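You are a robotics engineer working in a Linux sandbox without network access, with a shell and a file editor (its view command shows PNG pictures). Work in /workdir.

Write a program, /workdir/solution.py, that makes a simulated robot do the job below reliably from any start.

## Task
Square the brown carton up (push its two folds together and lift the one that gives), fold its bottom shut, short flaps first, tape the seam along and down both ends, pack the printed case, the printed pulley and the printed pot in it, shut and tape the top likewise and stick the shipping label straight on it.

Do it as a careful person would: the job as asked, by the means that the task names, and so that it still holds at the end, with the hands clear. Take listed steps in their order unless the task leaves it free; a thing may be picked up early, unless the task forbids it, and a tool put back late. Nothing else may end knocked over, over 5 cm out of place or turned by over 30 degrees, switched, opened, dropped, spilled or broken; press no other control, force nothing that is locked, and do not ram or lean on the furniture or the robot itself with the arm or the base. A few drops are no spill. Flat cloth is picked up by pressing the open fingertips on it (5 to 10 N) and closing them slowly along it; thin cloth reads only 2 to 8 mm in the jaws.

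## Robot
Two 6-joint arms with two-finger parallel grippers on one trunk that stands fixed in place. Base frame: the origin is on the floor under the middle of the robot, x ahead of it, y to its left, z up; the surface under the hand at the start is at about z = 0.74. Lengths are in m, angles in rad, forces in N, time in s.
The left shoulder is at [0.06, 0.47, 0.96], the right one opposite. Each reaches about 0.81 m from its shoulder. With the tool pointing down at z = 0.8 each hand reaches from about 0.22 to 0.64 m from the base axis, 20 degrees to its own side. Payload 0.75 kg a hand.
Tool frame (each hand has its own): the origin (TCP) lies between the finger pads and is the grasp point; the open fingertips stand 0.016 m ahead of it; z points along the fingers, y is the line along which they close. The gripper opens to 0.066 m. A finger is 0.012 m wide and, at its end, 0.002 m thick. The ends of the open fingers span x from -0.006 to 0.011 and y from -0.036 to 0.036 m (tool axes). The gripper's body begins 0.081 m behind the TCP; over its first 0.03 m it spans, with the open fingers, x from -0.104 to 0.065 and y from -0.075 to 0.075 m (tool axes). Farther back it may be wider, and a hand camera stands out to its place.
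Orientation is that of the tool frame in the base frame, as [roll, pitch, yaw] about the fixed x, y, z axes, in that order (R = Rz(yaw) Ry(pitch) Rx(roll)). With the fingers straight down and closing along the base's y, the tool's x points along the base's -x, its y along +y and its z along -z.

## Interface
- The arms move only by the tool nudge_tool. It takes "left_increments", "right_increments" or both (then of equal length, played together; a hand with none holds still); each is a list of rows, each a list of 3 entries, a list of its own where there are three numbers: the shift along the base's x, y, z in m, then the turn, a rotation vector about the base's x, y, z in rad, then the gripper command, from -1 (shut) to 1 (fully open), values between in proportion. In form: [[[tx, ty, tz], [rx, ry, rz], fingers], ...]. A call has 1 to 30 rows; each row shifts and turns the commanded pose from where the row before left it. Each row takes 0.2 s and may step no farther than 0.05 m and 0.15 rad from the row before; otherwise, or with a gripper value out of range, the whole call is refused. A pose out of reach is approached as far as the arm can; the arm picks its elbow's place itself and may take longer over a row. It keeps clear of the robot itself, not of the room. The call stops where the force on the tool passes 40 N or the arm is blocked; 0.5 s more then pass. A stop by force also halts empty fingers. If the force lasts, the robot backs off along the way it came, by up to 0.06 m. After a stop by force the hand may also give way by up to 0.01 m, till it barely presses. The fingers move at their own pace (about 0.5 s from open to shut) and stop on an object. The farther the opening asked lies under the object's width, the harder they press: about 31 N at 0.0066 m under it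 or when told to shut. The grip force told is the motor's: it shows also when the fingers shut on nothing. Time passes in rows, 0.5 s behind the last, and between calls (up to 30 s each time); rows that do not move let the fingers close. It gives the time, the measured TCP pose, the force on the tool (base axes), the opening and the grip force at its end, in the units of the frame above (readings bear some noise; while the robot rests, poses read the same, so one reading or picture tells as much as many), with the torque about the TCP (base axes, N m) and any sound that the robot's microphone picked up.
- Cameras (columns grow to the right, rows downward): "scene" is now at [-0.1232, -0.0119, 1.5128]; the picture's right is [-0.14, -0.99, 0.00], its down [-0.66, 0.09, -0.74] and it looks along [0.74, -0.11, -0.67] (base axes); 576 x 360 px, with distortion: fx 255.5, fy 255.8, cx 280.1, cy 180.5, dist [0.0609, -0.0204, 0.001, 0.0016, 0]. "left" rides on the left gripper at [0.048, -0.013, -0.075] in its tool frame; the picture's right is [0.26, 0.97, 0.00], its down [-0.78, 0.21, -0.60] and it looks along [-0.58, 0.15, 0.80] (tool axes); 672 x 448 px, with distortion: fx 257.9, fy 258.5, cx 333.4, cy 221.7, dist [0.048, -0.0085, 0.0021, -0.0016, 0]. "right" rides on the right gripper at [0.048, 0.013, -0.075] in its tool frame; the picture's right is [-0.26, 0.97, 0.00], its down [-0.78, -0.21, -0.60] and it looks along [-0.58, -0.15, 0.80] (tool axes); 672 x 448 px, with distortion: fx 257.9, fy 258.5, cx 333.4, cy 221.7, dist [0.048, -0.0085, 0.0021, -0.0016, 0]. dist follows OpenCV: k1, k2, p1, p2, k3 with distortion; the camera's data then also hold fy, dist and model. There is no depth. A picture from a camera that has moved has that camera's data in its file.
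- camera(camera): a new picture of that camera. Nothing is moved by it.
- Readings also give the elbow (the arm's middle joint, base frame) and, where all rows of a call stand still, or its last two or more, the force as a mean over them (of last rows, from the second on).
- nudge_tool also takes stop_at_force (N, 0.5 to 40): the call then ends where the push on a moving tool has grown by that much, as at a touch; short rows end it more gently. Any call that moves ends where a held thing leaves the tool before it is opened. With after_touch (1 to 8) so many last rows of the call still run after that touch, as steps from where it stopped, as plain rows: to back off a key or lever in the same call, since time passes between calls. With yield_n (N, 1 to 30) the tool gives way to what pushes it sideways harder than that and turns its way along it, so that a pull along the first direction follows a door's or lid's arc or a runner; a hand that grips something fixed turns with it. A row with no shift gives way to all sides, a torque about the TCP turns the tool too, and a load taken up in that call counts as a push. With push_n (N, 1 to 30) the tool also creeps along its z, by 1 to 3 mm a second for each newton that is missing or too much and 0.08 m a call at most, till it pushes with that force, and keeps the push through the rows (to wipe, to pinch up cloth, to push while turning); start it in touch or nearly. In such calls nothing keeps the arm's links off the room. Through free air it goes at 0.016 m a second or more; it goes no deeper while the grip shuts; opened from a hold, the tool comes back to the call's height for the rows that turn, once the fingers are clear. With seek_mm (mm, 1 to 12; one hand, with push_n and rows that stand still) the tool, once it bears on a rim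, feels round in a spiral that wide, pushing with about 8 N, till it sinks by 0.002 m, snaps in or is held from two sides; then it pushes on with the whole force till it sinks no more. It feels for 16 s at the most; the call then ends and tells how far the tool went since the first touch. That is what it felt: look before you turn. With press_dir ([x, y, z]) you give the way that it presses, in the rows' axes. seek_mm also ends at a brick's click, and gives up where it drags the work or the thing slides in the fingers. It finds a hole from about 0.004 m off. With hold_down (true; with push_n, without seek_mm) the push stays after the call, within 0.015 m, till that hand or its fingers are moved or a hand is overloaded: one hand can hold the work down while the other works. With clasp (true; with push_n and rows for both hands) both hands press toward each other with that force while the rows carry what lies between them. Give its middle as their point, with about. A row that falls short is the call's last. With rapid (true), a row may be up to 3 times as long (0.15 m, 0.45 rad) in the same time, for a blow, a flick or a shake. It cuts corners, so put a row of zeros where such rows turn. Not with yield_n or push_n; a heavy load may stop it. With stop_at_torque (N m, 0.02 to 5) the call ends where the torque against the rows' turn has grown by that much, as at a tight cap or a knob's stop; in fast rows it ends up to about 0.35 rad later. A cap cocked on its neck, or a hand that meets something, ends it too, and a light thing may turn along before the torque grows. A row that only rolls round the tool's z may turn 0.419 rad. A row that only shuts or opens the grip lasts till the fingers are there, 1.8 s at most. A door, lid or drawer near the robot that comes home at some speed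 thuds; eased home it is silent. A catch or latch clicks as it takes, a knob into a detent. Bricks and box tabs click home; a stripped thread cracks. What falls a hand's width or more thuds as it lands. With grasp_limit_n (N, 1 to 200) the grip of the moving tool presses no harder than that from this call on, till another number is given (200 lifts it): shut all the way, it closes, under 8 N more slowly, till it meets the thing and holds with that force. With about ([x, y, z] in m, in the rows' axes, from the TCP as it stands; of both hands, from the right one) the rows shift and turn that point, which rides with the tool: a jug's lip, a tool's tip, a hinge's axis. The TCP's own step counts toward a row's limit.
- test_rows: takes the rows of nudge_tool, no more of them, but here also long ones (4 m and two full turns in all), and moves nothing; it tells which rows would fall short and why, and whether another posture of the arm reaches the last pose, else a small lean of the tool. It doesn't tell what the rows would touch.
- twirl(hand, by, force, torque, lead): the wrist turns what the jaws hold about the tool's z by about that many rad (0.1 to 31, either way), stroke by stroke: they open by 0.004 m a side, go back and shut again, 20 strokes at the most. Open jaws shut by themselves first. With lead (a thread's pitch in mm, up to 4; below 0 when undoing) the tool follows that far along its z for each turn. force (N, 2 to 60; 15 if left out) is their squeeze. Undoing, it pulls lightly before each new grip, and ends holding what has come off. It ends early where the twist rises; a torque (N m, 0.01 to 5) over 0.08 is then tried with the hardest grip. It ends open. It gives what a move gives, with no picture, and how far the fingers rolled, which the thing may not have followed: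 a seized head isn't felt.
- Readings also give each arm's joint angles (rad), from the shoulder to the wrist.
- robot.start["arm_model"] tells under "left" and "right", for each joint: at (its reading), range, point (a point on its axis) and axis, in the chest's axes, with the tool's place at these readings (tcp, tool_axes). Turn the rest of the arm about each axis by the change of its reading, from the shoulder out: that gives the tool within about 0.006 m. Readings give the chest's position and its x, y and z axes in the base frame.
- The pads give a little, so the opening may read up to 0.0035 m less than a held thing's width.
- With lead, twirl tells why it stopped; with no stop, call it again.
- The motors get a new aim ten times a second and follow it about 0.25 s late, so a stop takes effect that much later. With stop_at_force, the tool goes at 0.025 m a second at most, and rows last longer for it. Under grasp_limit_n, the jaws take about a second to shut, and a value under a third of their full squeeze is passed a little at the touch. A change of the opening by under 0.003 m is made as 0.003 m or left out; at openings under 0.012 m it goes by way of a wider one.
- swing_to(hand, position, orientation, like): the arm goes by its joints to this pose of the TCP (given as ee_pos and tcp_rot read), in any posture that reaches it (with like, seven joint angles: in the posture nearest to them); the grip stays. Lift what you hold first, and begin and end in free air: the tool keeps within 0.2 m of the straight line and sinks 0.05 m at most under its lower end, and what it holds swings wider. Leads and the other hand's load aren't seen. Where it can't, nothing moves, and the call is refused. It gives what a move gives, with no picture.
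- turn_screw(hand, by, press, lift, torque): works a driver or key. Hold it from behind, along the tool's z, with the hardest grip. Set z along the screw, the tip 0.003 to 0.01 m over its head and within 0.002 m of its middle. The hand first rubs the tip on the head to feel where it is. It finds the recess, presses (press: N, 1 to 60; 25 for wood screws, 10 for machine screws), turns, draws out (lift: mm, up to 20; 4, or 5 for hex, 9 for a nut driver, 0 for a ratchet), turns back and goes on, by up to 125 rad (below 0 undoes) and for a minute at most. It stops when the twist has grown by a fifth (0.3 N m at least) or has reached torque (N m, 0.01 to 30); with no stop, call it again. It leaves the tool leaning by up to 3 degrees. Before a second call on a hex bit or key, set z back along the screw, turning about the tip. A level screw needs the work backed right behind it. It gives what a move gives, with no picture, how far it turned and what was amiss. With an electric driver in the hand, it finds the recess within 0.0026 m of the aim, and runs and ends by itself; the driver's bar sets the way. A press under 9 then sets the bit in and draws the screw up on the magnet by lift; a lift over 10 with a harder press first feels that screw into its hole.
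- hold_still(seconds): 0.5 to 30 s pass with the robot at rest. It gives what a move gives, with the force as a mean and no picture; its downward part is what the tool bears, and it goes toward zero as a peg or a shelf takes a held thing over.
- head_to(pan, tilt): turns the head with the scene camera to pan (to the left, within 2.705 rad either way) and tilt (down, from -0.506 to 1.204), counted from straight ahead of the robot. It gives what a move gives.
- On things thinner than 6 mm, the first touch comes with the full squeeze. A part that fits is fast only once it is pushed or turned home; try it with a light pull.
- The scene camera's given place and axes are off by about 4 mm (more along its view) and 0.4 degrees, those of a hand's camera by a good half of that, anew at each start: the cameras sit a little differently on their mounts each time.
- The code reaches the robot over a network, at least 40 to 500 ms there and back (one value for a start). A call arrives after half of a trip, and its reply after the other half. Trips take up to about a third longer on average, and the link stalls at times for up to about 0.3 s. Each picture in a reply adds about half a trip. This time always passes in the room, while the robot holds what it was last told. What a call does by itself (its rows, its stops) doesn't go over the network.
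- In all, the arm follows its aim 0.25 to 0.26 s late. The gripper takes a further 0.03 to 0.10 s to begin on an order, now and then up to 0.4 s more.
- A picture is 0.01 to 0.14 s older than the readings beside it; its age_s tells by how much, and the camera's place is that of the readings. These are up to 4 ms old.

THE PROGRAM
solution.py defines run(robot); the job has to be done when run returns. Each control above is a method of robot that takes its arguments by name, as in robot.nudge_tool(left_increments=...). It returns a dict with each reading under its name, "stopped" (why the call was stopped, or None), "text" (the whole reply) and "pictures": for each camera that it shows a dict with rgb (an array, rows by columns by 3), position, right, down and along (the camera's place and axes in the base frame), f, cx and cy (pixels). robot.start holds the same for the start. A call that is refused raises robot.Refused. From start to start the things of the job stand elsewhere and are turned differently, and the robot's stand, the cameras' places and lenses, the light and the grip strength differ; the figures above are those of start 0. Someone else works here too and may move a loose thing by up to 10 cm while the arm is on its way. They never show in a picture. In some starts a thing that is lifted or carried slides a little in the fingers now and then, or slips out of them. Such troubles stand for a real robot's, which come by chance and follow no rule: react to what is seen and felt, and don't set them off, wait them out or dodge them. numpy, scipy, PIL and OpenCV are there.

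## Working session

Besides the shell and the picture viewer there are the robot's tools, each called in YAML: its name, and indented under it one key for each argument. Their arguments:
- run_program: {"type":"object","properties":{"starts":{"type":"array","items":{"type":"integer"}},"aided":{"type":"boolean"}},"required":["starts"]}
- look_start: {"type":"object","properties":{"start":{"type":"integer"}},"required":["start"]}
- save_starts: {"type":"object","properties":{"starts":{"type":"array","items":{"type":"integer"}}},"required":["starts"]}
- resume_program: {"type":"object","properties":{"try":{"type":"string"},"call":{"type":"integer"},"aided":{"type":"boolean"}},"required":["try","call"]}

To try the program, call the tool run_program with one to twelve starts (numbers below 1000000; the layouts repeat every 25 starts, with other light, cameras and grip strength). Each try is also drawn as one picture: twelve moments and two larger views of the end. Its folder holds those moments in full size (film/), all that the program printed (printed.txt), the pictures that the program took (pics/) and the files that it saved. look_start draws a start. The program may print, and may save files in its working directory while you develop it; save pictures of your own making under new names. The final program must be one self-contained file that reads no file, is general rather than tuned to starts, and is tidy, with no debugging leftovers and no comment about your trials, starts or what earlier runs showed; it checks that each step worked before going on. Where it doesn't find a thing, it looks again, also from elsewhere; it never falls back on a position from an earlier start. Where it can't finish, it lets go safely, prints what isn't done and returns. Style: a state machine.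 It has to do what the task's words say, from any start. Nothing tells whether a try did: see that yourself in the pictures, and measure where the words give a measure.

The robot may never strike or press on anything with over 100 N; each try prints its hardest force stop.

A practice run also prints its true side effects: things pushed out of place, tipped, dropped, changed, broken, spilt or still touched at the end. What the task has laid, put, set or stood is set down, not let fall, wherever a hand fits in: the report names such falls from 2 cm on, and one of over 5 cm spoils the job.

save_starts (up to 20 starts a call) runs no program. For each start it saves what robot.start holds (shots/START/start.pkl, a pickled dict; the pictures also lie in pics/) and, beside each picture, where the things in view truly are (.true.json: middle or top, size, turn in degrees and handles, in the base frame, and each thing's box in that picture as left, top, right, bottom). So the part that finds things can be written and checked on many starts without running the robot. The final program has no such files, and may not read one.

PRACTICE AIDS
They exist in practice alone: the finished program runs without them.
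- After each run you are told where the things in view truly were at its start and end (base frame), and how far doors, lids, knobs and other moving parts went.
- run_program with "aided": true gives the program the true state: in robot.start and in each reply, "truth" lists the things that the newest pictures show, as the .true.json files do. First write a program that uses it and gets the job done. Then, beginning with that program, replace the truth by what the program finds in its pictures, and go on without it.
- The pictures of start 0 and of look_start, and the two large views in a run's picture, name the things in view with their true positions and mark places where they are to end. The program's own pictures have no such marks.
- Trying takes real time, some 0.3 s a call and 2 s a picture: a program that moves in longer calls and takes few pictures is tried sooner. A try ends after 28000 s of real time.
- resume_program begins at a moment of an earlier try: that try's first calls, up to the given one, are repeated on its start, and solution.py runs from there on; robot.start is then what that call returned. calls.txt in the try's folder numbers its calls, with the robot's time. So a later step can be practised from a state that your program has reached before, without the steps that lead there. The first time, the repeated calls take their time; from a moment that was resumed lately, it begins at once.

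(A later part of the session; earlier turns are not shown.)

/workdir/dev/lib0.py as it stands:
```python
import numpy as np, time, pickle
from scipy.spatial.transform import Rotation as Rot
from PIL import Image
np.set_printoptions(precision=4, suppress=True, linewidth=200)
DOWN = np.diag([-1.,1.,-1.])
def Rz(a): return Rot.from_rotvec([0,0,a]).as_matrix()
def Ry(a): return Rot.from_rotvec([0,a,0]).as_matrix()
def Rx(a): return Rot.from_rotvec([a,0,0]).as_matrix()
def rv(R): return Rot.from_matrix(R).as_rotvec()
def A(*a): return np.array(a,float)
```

View /tmp/a.png

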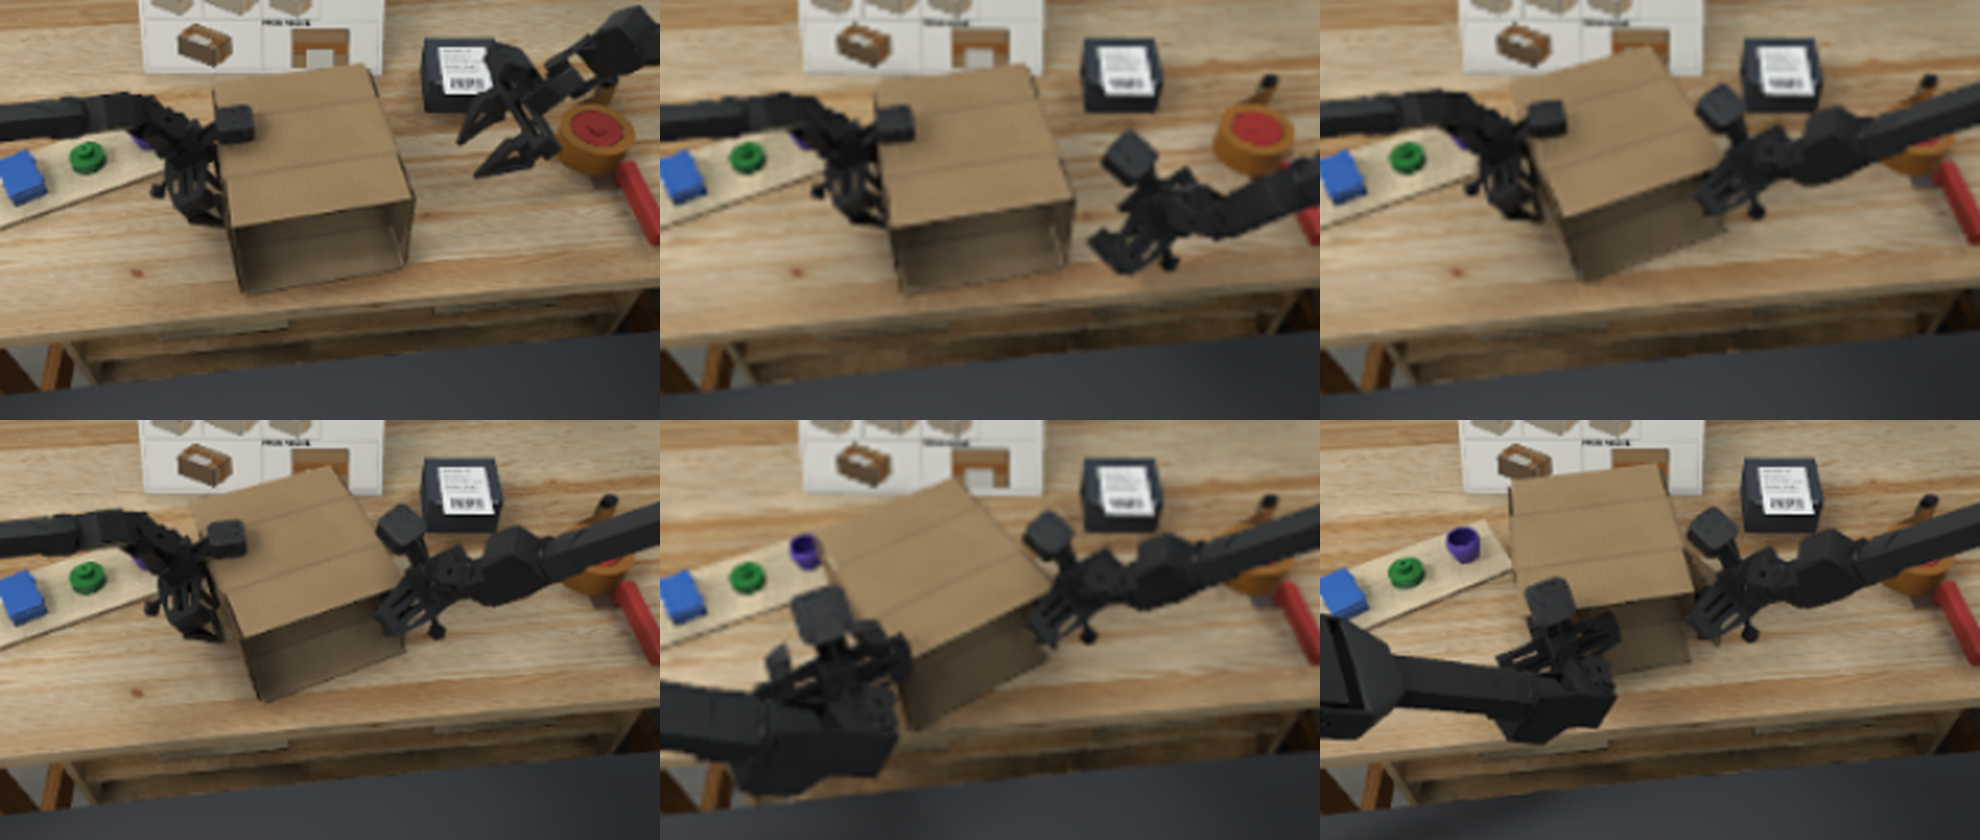

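```bash
cd /workdir; ls; ls dev; cat dev/xlib.py; cat dev/st.py
```

```text
dev
pics
runs
shots
solution.py
start0
an1.py
an2.py
an3.py
an4.py
geo.py
kin.py
lay.py
lib0.py
mont.py
st.py
vis0.py
xlib.py
exec(open('/workdir/dev/lib0.py').read()); exec(open('/workdir/dev/kin.py').read())
import glob
H=('left','right'); rad=np.radians; deg=np.degrees
def unit(v): v=np.array(v,float); return v/np.linalg.norm(v)
def frame(z, x=None, y=None):
    z=unit(z)
    if x is not None:
        x=unit(np.array(x)-z*np.dot(x,z)); y=np.cross(z,x)
    else:
        y=unit(np.array(y)-z*np.dot(y,z)); x=np.cross(y,z)
    return np.column_stack([x,y,z])
def rot(ax,a): return Rot.from_rotvec(unit(ax)*a).as_matrix()
Z=A(0,0,1); X=A(1,0,0); Y=A(0,1,0)
class Bot:
    def __init__(s, robot, resume=None):
        s.robot=robot; s.r=robot.start; s.n=0; s.hist={}; s.T={}; s.v={}; s.pics={}
        if resume:
            d=pickle.load(open(f'/workdir/runs/{resume[0]}/state.pkl','rb'))
            s.n=resume[1]; s.hist={k:v for k,v in d.items() if k<=s.n}
            s.cmd,s.g,s.model,s.v,s.T=pickle.loads(d[s.n])
        else:
            s.cmd={h:s.pose(h) for h in H}; s.g={h:1 for h in H}; s.model=robot.start['arm_model']
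        s.K={h:Kin(s.model[h],A(0,0,0.96)) for h in H}
        s.note(s.r, 0)
    def note(s,r,inc=1):
        s.n+=inc
        for t in r.get('truth',[]): s.T[t['name'].replace('brown carton ','')]=t
        s.seen={t['name'].replace('brown carton ','') for t in r.get('truth',[])}
        s.save()
    def save(s):
        s.hist[s.n]=pickle.dumps((s.cmd,s.g,s.model,s.v,s.T))
        pickle.dump(s.hist,open('state.pkl','wb'))
    def pose(s,h): return np.array(s.r[h+'_ee_pos']), Rot.from_euler('xyz', s.r[h+'_tcp_rot']).as_matrix()
    def q(s,h): return np.array(s.r[h+'_joint angles'])[Kin.IDX]
    def move(s, left=None, right=None, v=0.04, w=0.14, g=None, quiet=False, check=True, **kw):
        W={h:x for h,x in (('left',left),('right',right)) if x is not None}
        for h in W:
            if isinstance(W[h],tuple): W[h]=[W[h]]
        if g: s.g.update(g)
        for h in (g or {}):
            if h not in W: W[h]=[(None,None)]
        m=max(len(x) for x in W.values())
        cur={h:s.cmd[h] for h in W}; P={h:[] for h in W}
        for k in range(m):
            tg={}; n=1
            for h in W:
                p,R=W[h][min(k,len(W[h])-1)]
                tg[h]=(cur[h][0] if p is None else np.array(p,float), cur[h][1] if R is None else R)
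                n=int(max(n,np.ceil(np.linalg.norm(tg[h][0]-cur[h][0])/v-1e-6),np.ceil(np.linalg.norm(rv(tg[h][1]@cur[h][1].T))/w-1e-6)))
            for h in W:
                d=tg[h][0]-cur[h][0]; a=rv(tg[h][1]@cur[h][1].T)
                P[h]+=[(cur[h][0]+d*(i+1)/n, Rot.from_rotvec(a*(i+1)/n).as_matrix()@cur[h][1]) for i in range(n)]
                cur[h]=tg[h]
        for h in W:
            q=s.q(h); bad=0; el=9; wr=9
            for p,R in P[h]:
                q,e=s.K[h].ik(p,R,q); bad=max(bad,e); el=min(el,q[2]); wr=min(wr,abs(q[4]))
            if check and (bad>1e-3 or el<0.55 or wr<0.15): print('  !! IK',h,round(bad,4),'elbow',round(el,2),'wrist',round(wr,2),q.round(2))
        N=len(P[next(iter(W))])
        for i in range(0,N,30):
            rows={}
            for h in W:
                pp=[s.cmd[h]]+P[h][i:i+30]
                rows[h+'_increments']=[[[float(x) for x in b[0]-a[0]],[float(x) for x in rv(b[1]@a[1].T)],s.g[h]] for a,b in zip(pp,pp[1:])]
            s.r=r=s.robot.nudge_tool(**rows,**kw)
            for h in W:
                seg=[s.cmd[h]]+P[h][i:i+30]
                s.cmd[h]=seg[-1]
                if r['stopped']:
                    if 'measured one' in r['stopped']: s.cmd[h]=s.pose(h)
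                    else: s.cmd[h]=min(seg,key=lambda x:np.linalg.norm(x[0]-s.pose(h)[0]))
            s.note(r)
            if r['stopped']: print('  STOP',r['stopped']); break
        if not quiet:
            for h in W:
                p,R=s.pose(h)
                print(f"#{s.n} {h[0]} {p.round(3)} e{(1e3*(p-s.cmd[h][0])).round(0)} a{deg(rv(R@s.cmd[h][1].T)).round(0)} F{np.round(r[h+'_ft_force'])} w{r[h+'_gripper_width']} {r[h+'_grasp_force']}")
        for l in r['text'].split('\n'):
            if not l.startswith(('left_','right_','time_s','chest','head pan','left joints','right joints','stopped in','stops so far')): print('  >>',l)
        return r
    def settle(s, left=None, right=None, n=2, tol=0.002):
        W={h:x for h,x in (('left',left),('right',right)) if x is not None}
        s.move(**W)
        for _ in range(n):
            E={h:(W[h][0]-s.pose(h)[0]) for h in W}
            if max(np.linalg.norm(e) for e in E.values())<tol: break
            s.move(**{h:(s.cmd[h][0]+E[h],None) for h in W})
    def rel(s,h,d,R=None,**kw):
        return s.move(**{h:(s.cmd[h][0]+np.array(d),None if R is None else R@s.cmd[h][1])},**kw)
    def grip(s,h,g,**kw): return s.move(g={h:g},**kw)
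    def wait(s,t=1):
        s.r=s.robot.hold_still(seconds=t); s.note(s.r)
    def head(s,pan,tilt):
        s.r=s.robot.head_to(pan=pan,tilt=tilt); s.note(s.r)
    def snap(s,*cams,name=''):
        for c in cams:
            r=s.robot.camera(camera=c); s.note(r)
            p=r['pictures'][c]; f=f'{s.n:03d}{name}_{c[0]}'
            Image.fromarray(p['rgb']).save(f+'.png')
            pickle.dump(dict(pic=p,truth=r.get('truth'),r={k:v for k,v in s.r.items() if k not in('pictures','truth','text')}),open(f+'.pkl','wb'))
        return p
    def state(s):
        o=f'   #{s.n} t={s.r["time_s"]} '
        for k,t in s.T.items():
            if k not in s.seen: continue
            if 'now' in t: o+=''.join(w[0] if w!='back' else 'k' for w in k.split()).upper()+f"={t['now']:.0f} "
            elif k.startswith(('brown','red tape')) or 'tape' in k: o+=f"[{k} {t.get('centre')} y{t.get('yaw')} t{t.get('tilt')}] "
        print(o)
def variant(n):
    import os
    for k in range(100):
        try:
            os.close(os.open(f'/tmp/var_{k}',os.O_CREAT|os.O_EXCL)); return k%n
        except FileExistsError: pass
def T(d,t): return frame(d*np.sin(t)-Z*np.cos(t), x=-d*np.cos(t)-Z*np.sin(t))
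def iks(K,p,R,n=12):
    out=[]; a=np.arctan2(p[1]-K.pt[0][1],p[0]-K.pt[0][0])
    for q4,q5,q6 in [(0,1,0),(0,1,2.5),(0,1,-2.5),(0,-1,0),(0,-1,2.5),(0,-1,-2.5),(1.6,1,-1.6),(-1.6,1,1.6),(1.6,-1,-1.6),(-1.6,-1,1.6),(1.6,1,1.6),(-1.6,1,-1.6),(1.6,-1,1.6),(-1.6,-1,-1.6),(2.8,1,0),(-2.8,1,0),(2.8,-1,0),(-2.8,-1,0)]:
        q,e=K.ik(p,R,A(a,0.2,1.6,q4,q5,q6),60)
        if e<1e-4 and all(np.abs(q-o).max()>0.1 for o in out): out.append(q)
    return out
def track(K,path,q):
    worst=0; Q=[]
    for p,R in path:
        q,e=K.ik(p,R,q); worst=max(worst,e); Q.append(q)
    return worst,np.array(Q)
def _swing(s,h,p,R,like=None):
    kw={} if like is None else dict(like=[float(x) for x in np.insert(like,2,0)])
    s.r=r=s.robot.swing_to(hand=h,position=[float(x) for x in p],orientation=[float(x) for x in Rot.from_matrix(R).as_euler('xyz')],**kw)
    s.cmd[h]=(np.array(p),R); s.note(r); pm,Rm=s.pose(h)
    print(f"#{s.n} swing {h[0]} e{(1e3*(pm-p)).round(0)} a{deg(rv(Rm@R.T)).round(0)} q{s.q(h).round(2)}",r['stopped'] or '')
Bot.swing=_swing
def gunframe(t,nin,nu):
    """gun axes for travel t, inward normal nin, pitch nu"""
    gx=nin*np.cos(nu)+t*np.sin(nu); gy=nin*np.sin(nu)-t*np.cos(nu)
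    return np.column_stack([gx,gy,np.cross(gx,gy)])
def tool_in_gun(tilt):
    s_,c_=np.sin(tilt),np.cos(tilt)
    return np.column_stack([A(-c_,0,-s_),A(0,1,0),A(s_,0,-c_)])
ROLLER=A(0.141,-0.050,0)
def lookpose(h,eye,target,up=Z):
    """tool pose with the target in the free upper middle of the picture (camera side down)"""
    s_=1 if h=='left' else -1
    d=unit(np.array(target)-eye); F=frame(d,x=-np.array(up))
    dt=unit(A(-0.17,0.06*s_,1)); Ft=frame(dt,x=X)
    R=F@Ft.T
    return np.array(eye)-R@A(0.048,-0.013*s_,-0.075),R
def wristpath(K,q0,p0,p1,q1,n):
    """straight TCP line, wrist joints interpolated"""
    out=[]; q=q0.copy()
    for i in range(1,n+1):
        f=i/n; q[3:]=q0[3:]+(q1[3:]-q0[3:])*f; p=p0+(p1-p0)*f
        for _ in range(20):
            e=p-K.fk(q)[0]
            if np.linalg.norm(e)<1e-5: break
            J=K.jac(q)[:3,:3]; q[:3]+=J.T@np.linalg.solve(J@J.T+1e-4*np.eye(3),e)
            q[2]=max(q[2],0.5)
        out.append(K.fk(q))
    return out
def _route(s,h,p,R,q1=None):
    K=s.K[h]; p0,R0=s.cmd[h]; q0,_=K.ik(p0,R0,s.q(h))
    if q1 is None:
        S=[q for q in iks(K,p,R) if q[4]*q0[4]>0]
        if not S: print('  !! no IK',h); return [(p,R)]
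        q1=min(S,key=lambda q:np.abs(q-q0).sum())
    n=int(max(2,np.abs(q1-q0)[3:].max()/0.12,np.linalg.norm(p-p0)/0.04))+1
    return wristpath(K,q0,p0,np.array(p),q1,n)[:-1]+[(np.array(p),R)]
Bot.route=_route
def _go(s,left=None,right=None,**kw):
    W={h:s.route(h,*x) for h,x in (('left',left),('right',right)) if x is not None}
    return s.move(**W,**kw)
Bot.go=_go
def _raw(s,**kw):
    s.r=s.robot.nudge_tool(**kw); s.note(s.r)
    if s.r['stopped']: print('  STOP',s.r['stopped'])
    return s.r
Bot.raw=_raw
def rows(d,n,g=1,a=(0,0,0)): return [[[float(x)/n for x in d],[float(x)/n for x in a],g]]*n
exec(open('/workdir/dev/xlib.py').read())
TIP=A(0.004,0,0.016)
def cframe(b):
    """true carton frame: centre of the tube, columns u v w; theta"""
    S={k:b.T[k] for k in b.seen if k in b.T}
    th=b.T['left wall']['now'] if 'left wall' in S else 180-b.T['back wall']['now'] if 'back wall' in S else b.T['right wall']['now'] if 'right wall' in S else 90
    e=A(np.cos(rad(th)),0,np.sin(rad(th))); P=[];Q=[];D=[];E=[]
    M={'front':(-0.075*e,0.0505,-X),'back':(0.075*e,0.0505,X),'left':(-0.11*X,0.0465,e),'right':(0.11*X,0.0465,-e)}
    for s_,(p,hv,ax) in M.items():
        for n,sg in (('bottom',-1),('top',1)):
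            t=S.get(f'{s_} {n} flap')
            if t: P.append(p+sg*hv*Y); Q.append(t['pivot']); D.append(-sg*ax); E.append(t['axis'])
    if len(P)<2: print('  !! no frame'); return b.v['cf']
    for n in ('left wall','back wall'):
        if n in S: D.append(-Y); E.append(S[n]['axis'])
    P,Q,D,E=map(np.array,(P,Q,D,E))
    R=Rot.align_vectors(np.vstack([Q-Q.mean(0),0.05*E]),np.vstack([P-P.mean(0),0.05*D]))[0].as_matrix()
    b.v['cf']=(Q.mean(0)-R@P.mean(0),R,th); return b.v['cf']
def show(b,tag=''):
    c,R,th=cframe(b)
    fl=' '.join(n[0].upper()+':'+'/'.join((f"{b.T[k]['now']:.0f}" if k in b.seen else '?') for k in [f'{s} {n} flap' for s in('left','right','front','back')]) for n in('bottom','top'))
    F=' '.join(str(np.round(b.r[h+'_ft_force']).astype(int)) for h in H if h+'_ft_force' in b.r)
    print(f" #{b.n} {tag} th={th:.0f} c={c.round(3)} u={R[:,0].round(2)} v={R[:,1].round(2)} {fl} {F}")
def hand(tip,R,pt=TIP): return (np.array(tip)-R@pt,R)
def sync(b,*hs):
    for h in hs or H: b.cmd[h]=(b.pose(h)[0],b.cmd[h][1])
    b.save()
def fork(d,t,side):
    z=d*np.sin(t)-Z*np.cos(t); return frame(z,x=side)
def clasp_pose(c,Rc,s,psi,beta,at=(0,0),gap=0.0,half=0.034):
    """s=-1 left wall. Fingertip line at angle psi in the (v,w) plane; beta tilts about that line."""
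    u,v,w=Rc.T; n=-s*u; y=np.cos(psi)*v+np.sin(psi)*w; m=np.cross(u,y)
    z=n*np.cos(beta)-m*np.sin(beta); R=frame(z,x=-m)
    lead=A(0.004-0.005*np.sign(beta)*min(1,abs(beta)/0.2),0,0.016)
    return hand(c+s*(0.1135+gap)*u+at[0]*v+at[1]*w,R,lead)
def wr(b,h): 
    q=b.q(h); return f"{h[0]}q{q.round(1)}"
FL=np.diag([-1.,-1,1])
def flip(P):
    p,R=P; return (p+R@A(0.008,0,0),R@FL)
def margin(K,Q):
    return min((Q-K.lim[:,0]).min(),(K.lim[:,1]-Q).min(),Q[:,2].min()-0.55,np.abs(Q[:,4]).min())
def dense(path):
    out=[path[0]]
    for (p,R),(p1,R1) in zip(path,path[1:]):
        a=rv(R1@R.T); n=int(max(np.linalg.norm(p1-p)/0.05,np.linalg.norm(a)/0.2))+1
        out+=[(p+(p1-p)*i/n,Rot.from_rotvec(a*i/n).as_matrix()@R) for i in range(1,n+1)]
    return out
def pick(b,h,path,verbose=True):
    K=b.K[h]; best=None; q0=b.q(h); path=dense(path)
    for q in iks(K,*path[0]):
        e,Q=track(K,path,q); m=margin(K,Q) if e<1e-3 else -1-e
        sc=min(m,0.3)*20-np.abs(q-q0)[3:].sum()*0.3-(q[4]*q0[4]<0)
        if best is None or sc>best[0]: best=(sc,q,m,Q[-1])
    if best is None: print('  !! no IK',h,path[0][0]); return None
    if verbose or best[2]<0.1: print(f'  pick {h} m={best[2]:.2f} q={best[1].round(1)}->{best[3].round(1)}')
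    return best[1]
def enter(b,g=None,quiet=True,**paths):
    W={}; Qs={}
    for h,path in paths.items():
        Qs[h]=q=pick(b,h,path,False); W[h]=b.route(h,*path[0],q)
    n=max(len(w) for w in W.values())
    for h in W: W[h]=W[h]+[W[h][-1]]*(n-len(W[h]))
    b.move(**W,g=g,quiet=quiet,check=False)
    for h in W:
        if Qs[h] is not None and np.abs(b.q(h)-Qs[h]).max()>0.25: print('  !! posture',h,b.q(h).round(2),Qs[h].round(2))
CREASE=[(-0.035,0.06),(0.0,0.055),(0.03,0.042),(0.04,0.012),(0.034,-0.03)]
def crease(c,Rc,s,e,Rt,dw=0.0,pts=CREASE):
    """inner fingertip over the short flap of side s at end e"""
    u,v,w=Rc.T; inner=A(0.004,-s*np.sign(Rt[:,1]@u)*0.034,0.016)
    return [hand(c+s*(0.11-d)*u+e*(0.0465+h)*v+dw*w,Rt,inner) for d,h in pts]
def bias(b,h,pose,n=1):
    b.move(**{h:pose},quiet=True)
    d=pose[0]-b.pose(h)[0]; b.move(**{h:(pose[0]+d,pose[1])},quiet=True); return d
def sh(P,d): return [(p+d,R) for p,R in P]
```

```bash
cd /workdir; cat dev/geo.py; cat dev/kin.py; cat dev/lib0.py; cat solution.py
```

```text
def gridbox(x,y,z,step=0.008):
    ax=[np.linspace(a,b_,max(2,int(abs(b_-a)/step)+2)) for a,b_ in (x,y,z)]
    G=np.stack(np.meshgrid(*ax,indexing='ij'),-1); m=np.ones(G.shape[:3],bool); m[1:-1,1:-1,1:-1]=False
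    return G[m]
def gripper(half):
    P={}
    for n,s in (('f+',1),('f-',-1)):
        L=[]
        for z in np.arange(0.016,-0.082,-0.006):
            f=min(1,(0.016-z)/0.076)
            L+=[(x,s*(half+y),z) for x in np.linspace(-0.001-0.016*f,0.009+0.023*f,4) for y in (0,0.002+0.02*f)]
        L=np.array(L); P[n]=L[L[:,2]<-0.012]; P['t'+n[1]]=L[L[:,2]>=-0.012]
    P['rail']=gridbox((-0.02,0.022),(-0.075,0.075),(-0.125,-0.081))
    P['cam']=gridbox((0.03,0.065),(-0.022,0.022),(-0.09,-0.067))
    P['block']=np.vstack([gridbox((-0.104,-0.06),(-0.024,0.024),(-0.14,-0.105)),gridbox((-0.06,-0.02),(-0.015,0.015),(-0.16,-0.125))])
    P['wrist']=gridbox((-0.03,0.03),(-0.03,0.03),(-0.23,-0.125))
    return P
def panels(c,Rc,bot=(0,0,0,0),top=(0,0,0,0)):
    """square carton; flap angles left,right,front,back in degrees -> name:(centre,R,half)"""
    u,v,w=Rc.T; B={}; t=0.00175
    for i,(n,out,along,d,hl,hv) in enumerate((('L',-u,w,0.11,0.075,0.0465),('R',u,w,0.11,0.075,0.0465),('F',-w,u,0.075,0.11,0.0505),('K',w,u,0.075,0.11,0.0505))):
        B[n+'W']=(c+out*(d+t),np.column_stack([along,v,out]),A(hl,hv,t))
        for e,sg,an in (('B',-1,bot),('T',1,top)):
            a=rad(an[i]); f=sg*v*np.cos(a)-out*np.sin(a); o=out*np.cos(a)+sg*v*np.sin(a)
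            B[n+e+'F']=(c+out*d+sg*hv*v+0.03775*f+t*o,np.column_stack([along,f,o]),A(hl-0.003,0.03775,t))
    B['table']=(A(0.6,0,0.69),np.eye(3),A(0.4,1,0.05)); B['plat']=(A(-0.2,0,0.633),np.eye(3),A(0.375,0.7,0.2))
    return B
def sdist(P,box):
    c,R,h=box; q=np.abs((P-c)@R)-h
    return (np.linalg.norm(np.maximum(q,0),axis=1)+np.minimum(q.max(1),0)).min()
def clear(pose,half,B,lim=0.012,extra=None):
    p,R=pose; o=[]; G=gripper(half)
    if extra: G.update(extra)
    for n,P in G.items():
        W=P@R.T+p
        for k,bx in B.items():
            d=sdist(W,bx)
            if d<lim: o.append(f'{n}|{k}:{1e3*d:.0f}')
    return ' '.join(o)
class Fake:
    def __init__(s,k=1):
        m=pickle.load(open(f'/workdir/shots/{k}/start.pkl','rb'))['arm_model']; s.K={h:Kin(m[h],A(0,0,0.96)) for h in H}
    def q(s,h): return A(0.7,0.2,1.6,0,1.2,0.5)
class Kin:
    """Forward and inverse kinematics of one arm, from robot.start['arm_model']."""
    IDX = [0, 1, 3, 4, 5, 6]
    def __init__(s, m, chest):
        i = s.IDX
        s.q0 = np.array(m['at'])[i]; s.lim = np.array(m['range'])[i]
        s.pt = np.array(m['point'])[i] + chest; s.ax = np.array(m['axis'])[i]
        s.ax /= np.linalg.norm(s.ax, axis=1)[:, None]
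        s.p0 = np.array(m['tcp']) + chest
        s.R0 = Rot.from_matrix(np.array(m['tool_axes']).T).as_matrix()
        s.K = [np.array([[0,-a[2],a[1]],[a[2],0,-a[0]],[-a[1],a[0],0]]) for a in s.ax]
        s.K2 = [k@k for k in s.K]
    def chain(s, q):
        R = np.eye(3); t = np.zeros(3); P = []; X = []
        for j in range(6):
            P.append(R@s.pt[j]+t); X.append(R@s.ax[j])
            a = q[j]-s.q0[j]
            Rj = np.eye(3)+np.sin(a)*s.K[j]+(1-np.cos(a))*s.K2[j]
            t = t+R@(s.pt[j]-Rj@s.pt[j]); R = R@Rj
        return R@s.p0+t, R@s.R0, np.array(P), np.array(X)
    def fk(s, q): return s.chain(q)[:2]
    def jac(s, q):
        p, R, P, X = s.chain(q)
        return np.vstack([np.cross(X, p-P).T, X.T])
    def ik(s, p, R, q, n=40):
        q = np.array(q, float)
        for _ in range(n):
            pc, Rc, P, X = s.chain(q)
            e = np.r_[p-pc, 0.2*rv(R@Rc.T)]
            if np.linalg.norm(e) < 1e-5: break
            J = np.vstack([np.cross(X, pc-P).T, 0.2*X.T])
            d = J.T@np.linalg.solve(J@J.T+1e-5*np.eye(6), e)
            q = np.clip(q+d*min(1, 0.3/max(1e-9,np.abs(d).max())), s.lim[:,0], s.lim[:,1])
        return q, np.linalg.norm(e)
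import numpy as np, time, pickle
from scipy.spatial.transform import Rotation as Rot
from PIL import Image
np.set_printoptions(precision=4, suppress=True, linewidth=200)
DOWN = np.diag([-1.,1.,-1.])
def Rz(a): return Rot.from_rotvec([0,0,a]).as_matrix()
def Ry(a): return Rot.from_rotvec([0,a,0]).as_matrix()
def Rx(a): return Rot.from_rotvec([a,0,0]).as_matrix()
def rv(R): return Rot.from_matrix(R).as_rotvec()
def A(*a): return np.array(a,float)
exec(open('/workdir/dev/st.py').read())
def run(robot):
    b=Bot(robot,('020_start26',18))
    b.rel('left',-0.004*Z,quiet=True); b.rel('right',0.03*Z,quiet=True); b.snap('scene'); show(b)
    S={'left':-1,'right':1}; dw=-0.01; tilt=rad(72); D={}
    for h in ('right','left'):
        c,R,th=cframe(b); u,v,w=R.T; u=unit(u*A(1,1,0)); v=np.cross(Z,u); R=np.column_stack([u,v,Z]); s=S[h]
        Rt=T(v,tilt); P=crease(c,R,s,-1,Rt,dw)
        if h=='left': b.rel(h,0.02*Z,quiet=True); b.rel(h,-0.08*u+0.1*Z,quiet=True); show(b,'unhooked')
        enter(b,**{h:sh(P[:1],0.1*Z+0.02*s*u)+P},g={h:1})
        D[h]=d=bias(b,h,P[0]); print(wr(b,h),d.round(3))
        b.move(**{h:sh(P[1:3],d)},v=0.012,quiet=True); show(b)
        b.move(**{h:sh(P[3:],d)},v=0.012,quiet=True); show(b)
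        b.move(g={h:-1}); show(b); b.snap('scene',h)
    c,R,th=cframe(b); u=unit(R[:,0]*A(1,1,0)); v=np.cross(Z,u); R=np.column_stack([u,v,Z])
    rel={h:(R.T@(b.cmd[h][0]-c),R.T@b.cmd[h][1]) for h in H}
    def P(c,R): return {h:(c+R@rel[h][0],R@rel[h][1]) for h in H}
    c1=A(0.41,-0.02,0.91); u1=-Y; R1=np.column_stack([u1,X,Z])
    b.move(**P(c+0.05*Z,R),v=0.015,quiet=True); show(b,'up')
    for ks in ((1,2,3),(4,5,6),(7,8,9)):
        W=[P(c1,rot(u1,-rad(10*k))@R1) for k in ks]
        b.move(**{h:[x[h] for x in W] for h in H},v=0.015,w=0.08,quiet=True); show(b,ks)
    b.snap('scene')
    R1=rot(u1,-rad(90))@R1; c1[2]=0.862
    b.move(**P(c1,R1),v=0.01); show(b,'down')
    b.move(g={'left':1,'right':1},quiet=True); show(b,'open')
    b.move(**{h:(b.cmd[h][0]+0.07*Z+0.02*S[h]*u1,None) for h in H},v=0.015,quiet=True); show(b)
    b.move(**{h:(b.cmd[h][0]+0.05*Z+0.12*S[h]*u1-0.05*X,None) for h in H},quiet=True); b.snap('scene'); show(b)
```

View /workdir/start0/pics/000_scene.png

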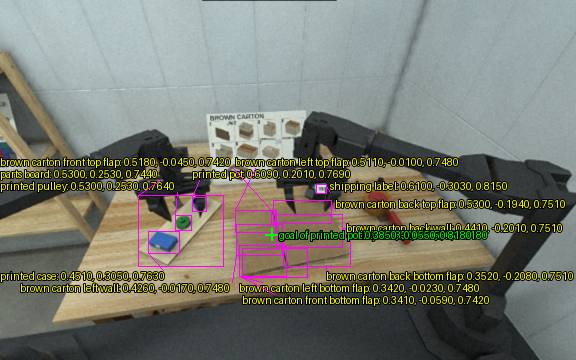

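```bash
cd /workdir; ls runs runs/033* runs/033*/film; cat runs/033*/printed.txt; cat shots/1/pics/000_scene.true.json | head -c 5000
```

```text
runs:
003_start0
004_start0
005_start0
005_start1
005_start2
005_start3
006_start1
007_start1
008_start101
008_start26
008_start51
008_start76
009_start1
010_start1
011_start1
012_start1
012_start26
012_start51
013_start1
014_start1
015_start1
016_start1
017_start1
018_start1
018_start26
018_start51
019_start1
019_start26
019_start51
020_start26
021_start26
022_start26
023_start26
024_start26
025_start26
026_start26
027_start26
028_start26
029_start26
030_start26
031_start26
032_start26
033_start26

runs/033_start26:
021_s.pkl
021_s.png
028_s.pkl
028_s.png
029_r.pkl
029_r.png
039_s.pkl
039_s.png
040_l.pkl
040_l.png
045_s.pkl
045_s.png
050_s.pkl
050_s.png
calls.txt
film
film.png
pics
printed.txt
solution.py
state.pkl

runs/033_start26/film:
00_25s.png
01_28s.png
02_33s.png
03_38s.png
04_38s.png
05_48s.png
06_56s.png
07_62s.png
08_63s.png
09_68s.png
10_69s.png
11_69s.png
 #21  th=90 c=[ 0.455 -0.024  0.819] u=[ 0.09 -1.   -0.  ] v=[1.   0.09 0.  ] B:-0/0/1/0 T:0/-0/0/0 [ 0  4 12] [ 4  2 -5]
  >> right hand out of reach, approached as far as the arm can: row 10 (row 10: the arm can't take that pose from this posture; short by 0.007 m and 0.087 rad)
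  !! posture right [ 0.56  0.07  2.33  0.9   0.03 -1.08] [ 1.12  0.16  2.51  1.22 -1.05 -0.47]
  >> right hand out of reach, approached as far as the arm can: row 1 (row 1: the arm can't take that pose from this posture; short by 0.029 m and 0.0 rad)
rq[ 0.8  0.2  2.5  0.5 -0.3 -0.5] [-0.058  0.032 -0.068]
 #25  th=90 c=[ 0.455 -0.025  0.819] u=[ 0.09 -1.   -0.  ] v=[ 1.    0.09 -0.  ] B:-0/0/1/0 T:0/-0/0/0 [ 0  4 13] [-5 -5  3]
 #26  th=94 c=[ 0.483 -0.019  0.819] u=[ 0.29 -0.96  0.  ] v=[ 0.96  0.29 -0.01] B:-0/11/1/1 T:9/-0/1/0 [ 3 11 13] [-14 -15   8]
#27 r [ 0.446 -0.155  0.818] e[ 69. -50.  68.] a[-15.  27.  28.] F[-11. -23.  12.] w0.0221 29.8
 #27  th=95 c=[ 0.486 -0.015  0.818] u=[ 0.3  -0.96 -0.  ] v=[0.96 0.3  0.  ] B:-0/6/1/1 T:11/-0/1/0 [ 1 14 14] [-11 -23  12]
 #31 unhooked th=92 c=[0.456 0.019 0.819] u=[ 0.43 -0.9   0.01] v=[ 0.9   0.43 -0.  ] B:-0/-6/1/1 T:1/-0/1/0 [ 8 -6 -3] [-1 -1  2]
  >> left hand out of reach, approached as far as the arm can: row 3 (row 3: the arm would meet the robot's body; short by 0.007 m and 0.0 rad)
  >> left hand out of reach, approached as far as the arm can: row 1 (row 1: the arm would meet the robot's body; short by 0.016 m and 0.0 rad)
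lq[ 1.4  0.7  1.8 -1.3  1.4  2.5] [ 0.006  0.    -0.016]
 #36  th=88 c=[ 0.479 -0.007  0.82 ] u=[ 0.44 -0.9   0.01] v=[ 0.9   0.44 -0.  ] B:44/2/1/1 T:1/-0/1/0 [-11  22  10] [  6 -14   3]
 #37  th=92 c=[0.489 0.018 0.819] u=[ 0.17 -0.98  0.  ] v=[0.98 0.17 0.  ] B:104/-27/1/1 T:0/-0/1/0 [-2 -6  0] [-1 -3  3]
#38 l [0.419 0.083 0.825] e[-12.   1.  24.] a[ 1. -0.  0.] F[-2.  3.  1.] w0.0 23.5
 #38  th=91 c=[0.504 0.011 0.819] u=[ 0.08 -1.    0.  ] v=[1.   0.08 0.  ] B:73/-30/1/1 T:0/-0/1/0 [-2  3  1] [-1 -3  3]
 #41 up th=87 c=[0.504 0.012 0.84 ] u=[ 0.05 -0.99  0.13] v=[1.   0.05 0.02] B:70/-35/-0/-0 T:0/-0/?/0 [  4 -10  -7] [ 3  0 -6]
  >> right hand out of reach, approached as far as the arm can: row 13 (row 13: joint 4 at its end (1 is at the shoulder); short by 0.008 m and 0.052 rad)
 #42 (1, 2, 3) th=87 c=[ 0.399 -0.02   0.907] u=[-0.01 -0.98  0.19] v=[ 0.96 -0.06 -0.27] B:70/-36/-2/-0 T:0/-0/?/0 [-1  0 -5] [ 1  1 -8]
  >> right hand out of reach, approached as far as the arm can: row 1 (row 1: joint 4 at its end (1 is at the shoulder); short by 0.007 m and 0.052 rad)
 #43 (4, 5, 6) th=87 c=[ 0.4   -0.021  0.909] u=[-0.02 -0.98  0.19] v=[ 0.95 -0.08 -0.29] B:70/-36/-2/-0 T:0/-0/?/0 [-1  2 -5] [ 1  0 -6]
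  !! IK left 0.0291 elbow 0.03 wrist 1.67 [0.86 1.13 0.03 0.12 2.2  0.96]
  !! IK right 0.0948 elbow 0.97 wrist 1.31 [ 0.78  0.46  0.97  3.05 -1.83 -2.32]
  >> right hand out of reach, approached as far as the arm can: row 1 (row 1: joint 4 at its end (1 is at the shoulder); short by 0.008 m and 0.052 rad)
 #44 (7, 8, 9) th=87 c=[ 0.405 -0.023  0.912] u=[-0.06 -0.98  0.18] v=[ 0.95 -0.11 -0.3 ] B:70/-37/-2/-0 T:0/-0/?/0 [-2  0 -5] [ 2 -2 -7]
  !! IK left 0.025 elbow 0.41 wrist 2.06 [0.86 1.02 0.41 0.1  2.06 0.93]
  !! IK right 0.0923 elbow 1.01 wrist 1.76 [ 0.78  0.45  1.14  3.05 -1.76 -2.34]
#46 l [0.332 0.051 0.908] e[-60.  -5. -22.] a[ -0. -60.  -1.] F[-1. -2.  3.] w0.0 23.4
#46 r [ 0.32  -0.156  0.922] e[-20. -30. -76.] a[ 17. -40.  29.] F[ 4. -0.  4.] w0.0025 32.0
 #46 down th=87 c=[ 0.407 -0.019  0.885] u=[-0.06 -0.99  0.15] v=[ 0.95 -0.1  -0.29] B:70/-37/-2/-2 T:0/-0/1/0 [-1 -2  3] [4 0 4]
  !! IK left 0.0145 elbow 0.03 wrist 2.2 [0.86 1.2  0.03 0.12 2.2  0.95]
  !! IK right 0.0902 elbow 1.14 wrist 1.76 [ 0.78  0.45  1.14  3.05 -1.76 -2.34]
 #47 open th=86 c=[ 0.425 -0.037  0.849] u=[-0.05 -1.    0.  ] v=[ 0.95 -0.05 -0.3 ] B:65/-18/-2/-2 T:0/-0/3/0 [0 0 3] [0 1 1]
  !! IK left 0.0318 elbow 0.03 wrist 2.2 [0.84 1.09 0.03 0.12 2.2  0.94]
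  !! IK right 0.0989 elbow 0.97 wrist 1.8 [ 0.75  0.41  0.97  3.05 -1.83 -2.35]
 #48  th=86 c=[ 0.453 -0.026  0.832] u=[-0.28 -0.96 -0.  ] v=[ 0.95 -0.28 -0.14] B:65/-18/-2/-1 T:0/-0/?/0 [ 1 -4 -4] [ 0  0 -5]
  !! IK left 0.0316 elbow 0.21 wrist 2.01 [0.74 0.38 1.12 0.06 2.01 0.79]
  !! IK right 0.0951 elbow 1.11 wrist 1.83 [ 0.6   0.    1.37  3.05 -1.83 -2.51]
  >> right hand out of reach, approached as far as the arm can: row 1 (row 1: joint 4 at its end (1 is at the shoulder); short by 0.012 m and 0.017 rad)
 #50  th=87 c=[ 0.451 -0.021  0.819] u=[-0.31 -0.95 -0.  ] v=[ 0.95 -0.31 -0.  ] B:65/-18/-0/-1 T:0/-0/?/0 [  3 -10   0] [ 5  8 -1]
{"time_s": 0.0, "things": [{"name": "brown carton", "centre": [0.452, -0.015, 0.742], "size": [0.22, 0.101, 0.004], "yaw": -88.0, "tilt": 0, "foot_top_z": [0.74, 0.743]}, {"name": "printed case", "centre": [0.542, 0.395, 0.763], "size": [0.081, 0.053, 0.028], "yaw": -153.0, "tilt": 0, "foot_top_z": [0.749, 0.777], "box": [182, 112, 200, 134]}, {"name": "brown carton inside", "top": [0.407, -0.016, 0.818], "size": [0.208, 0.138], "yaw": -88.0}, {"name": "printed pulley", "centre": [0.576, 0.306, 0.764], "size": [0.052, 0.052, 0.03], "yaw": -159.0, "tilt": 0, "foot_top_z": [0.749, 0.779], "box": [209, 113, 224, 125]}, {"name": "printed pot", "centre": [0.609, 0.218, 0.769], "size": [0.054, 0.053, 0.04], "yaw": -159.0, "tilt": 0, "foot_top_z": [0.749, 0.789], "box": [233, 104, 247, 120]}, {"name": "shipping label", "centre": [0.654, -0.294, 0.815], "size": [0.076, 0.114, 0.0], "yaw": -97.0, "tilt": 0, "foot_top_z": [0.814, 0.816], "box": [367, 93, 388, 115]}, {"name": "brown carton back bottom flap", "centre": [0.368, -0.168, 0.751], "handles": [[0.34, -0.204, 0.751]], "moves": "turns", "axis": [0.03, -1.0, 0.0], "pivot": [0.406, -0.166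, 0.751], "now": 0.0, "shut_open": [90.0, 0.0], "box": [310, 163, 376, 185]}, {"name": "brown carton back wall", "centre": [0.457, -0.165, 0.751], "moves": "turns", "axis": [-1.0, -0.03, 0.0], "pivot": [0.461, -0.275, 0.749], "now": 178.0, "shut_open": [90.0, 0.0], "box": [309, 140, 375, 166]}, {"name": "brown carton front bottom flap", "centre": [0.363, -0.018, 0.742], "handles": [[0.332, 0.017, 0.742]], "moves": "turns", "axis": [-0.03, 1.0, 0.0], "pivot": [0.401, -0.016, 0.742], "now": 0.0, "shut_open": [90.0, 0.0], "box": [266, 165, 330, 184]}, {"name": "brown carton left bottom flap", "centre": [0.366, 0.017, 0.748], "handles": [[0.337, -0.008, 0.749]], "moves": "turns", "axis": [0.03, -1.0, 0.03], "pivot": [0.404, 0.019, 0.748], "now": 0.0, "shut_open": [90.0, 0.0], "box": [266, 161, 310, 181]}, {"name": "brown carton left wall", "centre": [0.451, 0.02, 0.748], "moves": "turns", "axis": [-1.0, -0.03, 0.0], "pivot": [0.453, -0.055, 0.749], "now": 2.0, "shut_open": [90.0, 0.0], "box": [267, 141, 310, 162]}, {"name": "parts board", "centre": [0.576, 0.306, 0.744], "size": [0.13, 0.3, 0.009], "yaw": -159.0, "tilt": 0, "foot_top_z": [0.74, 0.749], "box": [176, 102, 259, 143]}, {"name": "brown carton back top flap", "centre": [0.546, -0.162, 0.751], "handles": [[0.575, -0.161, 0.751]], "moves": "turns", "axis": [-0.03, 1.0, 0.0], "pivot": [0.507, -0.163, 0.751], "now": 0.0, "shut_open": [90.0, 0.0], "box": [310, 125, 369, 142]}, {"name": "brown carton left top flap", "centre": [0.535, 0.023, 0.748], "handles": [[0.565, 0.024, 0.748]], "moves": "turns", "axis": [-0.03, 1.0, -0.03], "pivot": [0.497, 0.022, 0.748], "now": 0.0, "shut_open": [90.0, 0.0], "box": [270, 126, 309, 142]}, {"name": "brown carton front top flap", "centre": [0.541, -0.012, 0.742], "handles": [[0.57,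 -0.011, 0.742]], "moves": "turns", "axis": [0.03, -1.0, 0.0], "pivot": [0.502, -0.013, 0.742], "now": 0.0, "shut_open": [90.0, 0.0], "box": [309, 127, 310, 141]}]}
```

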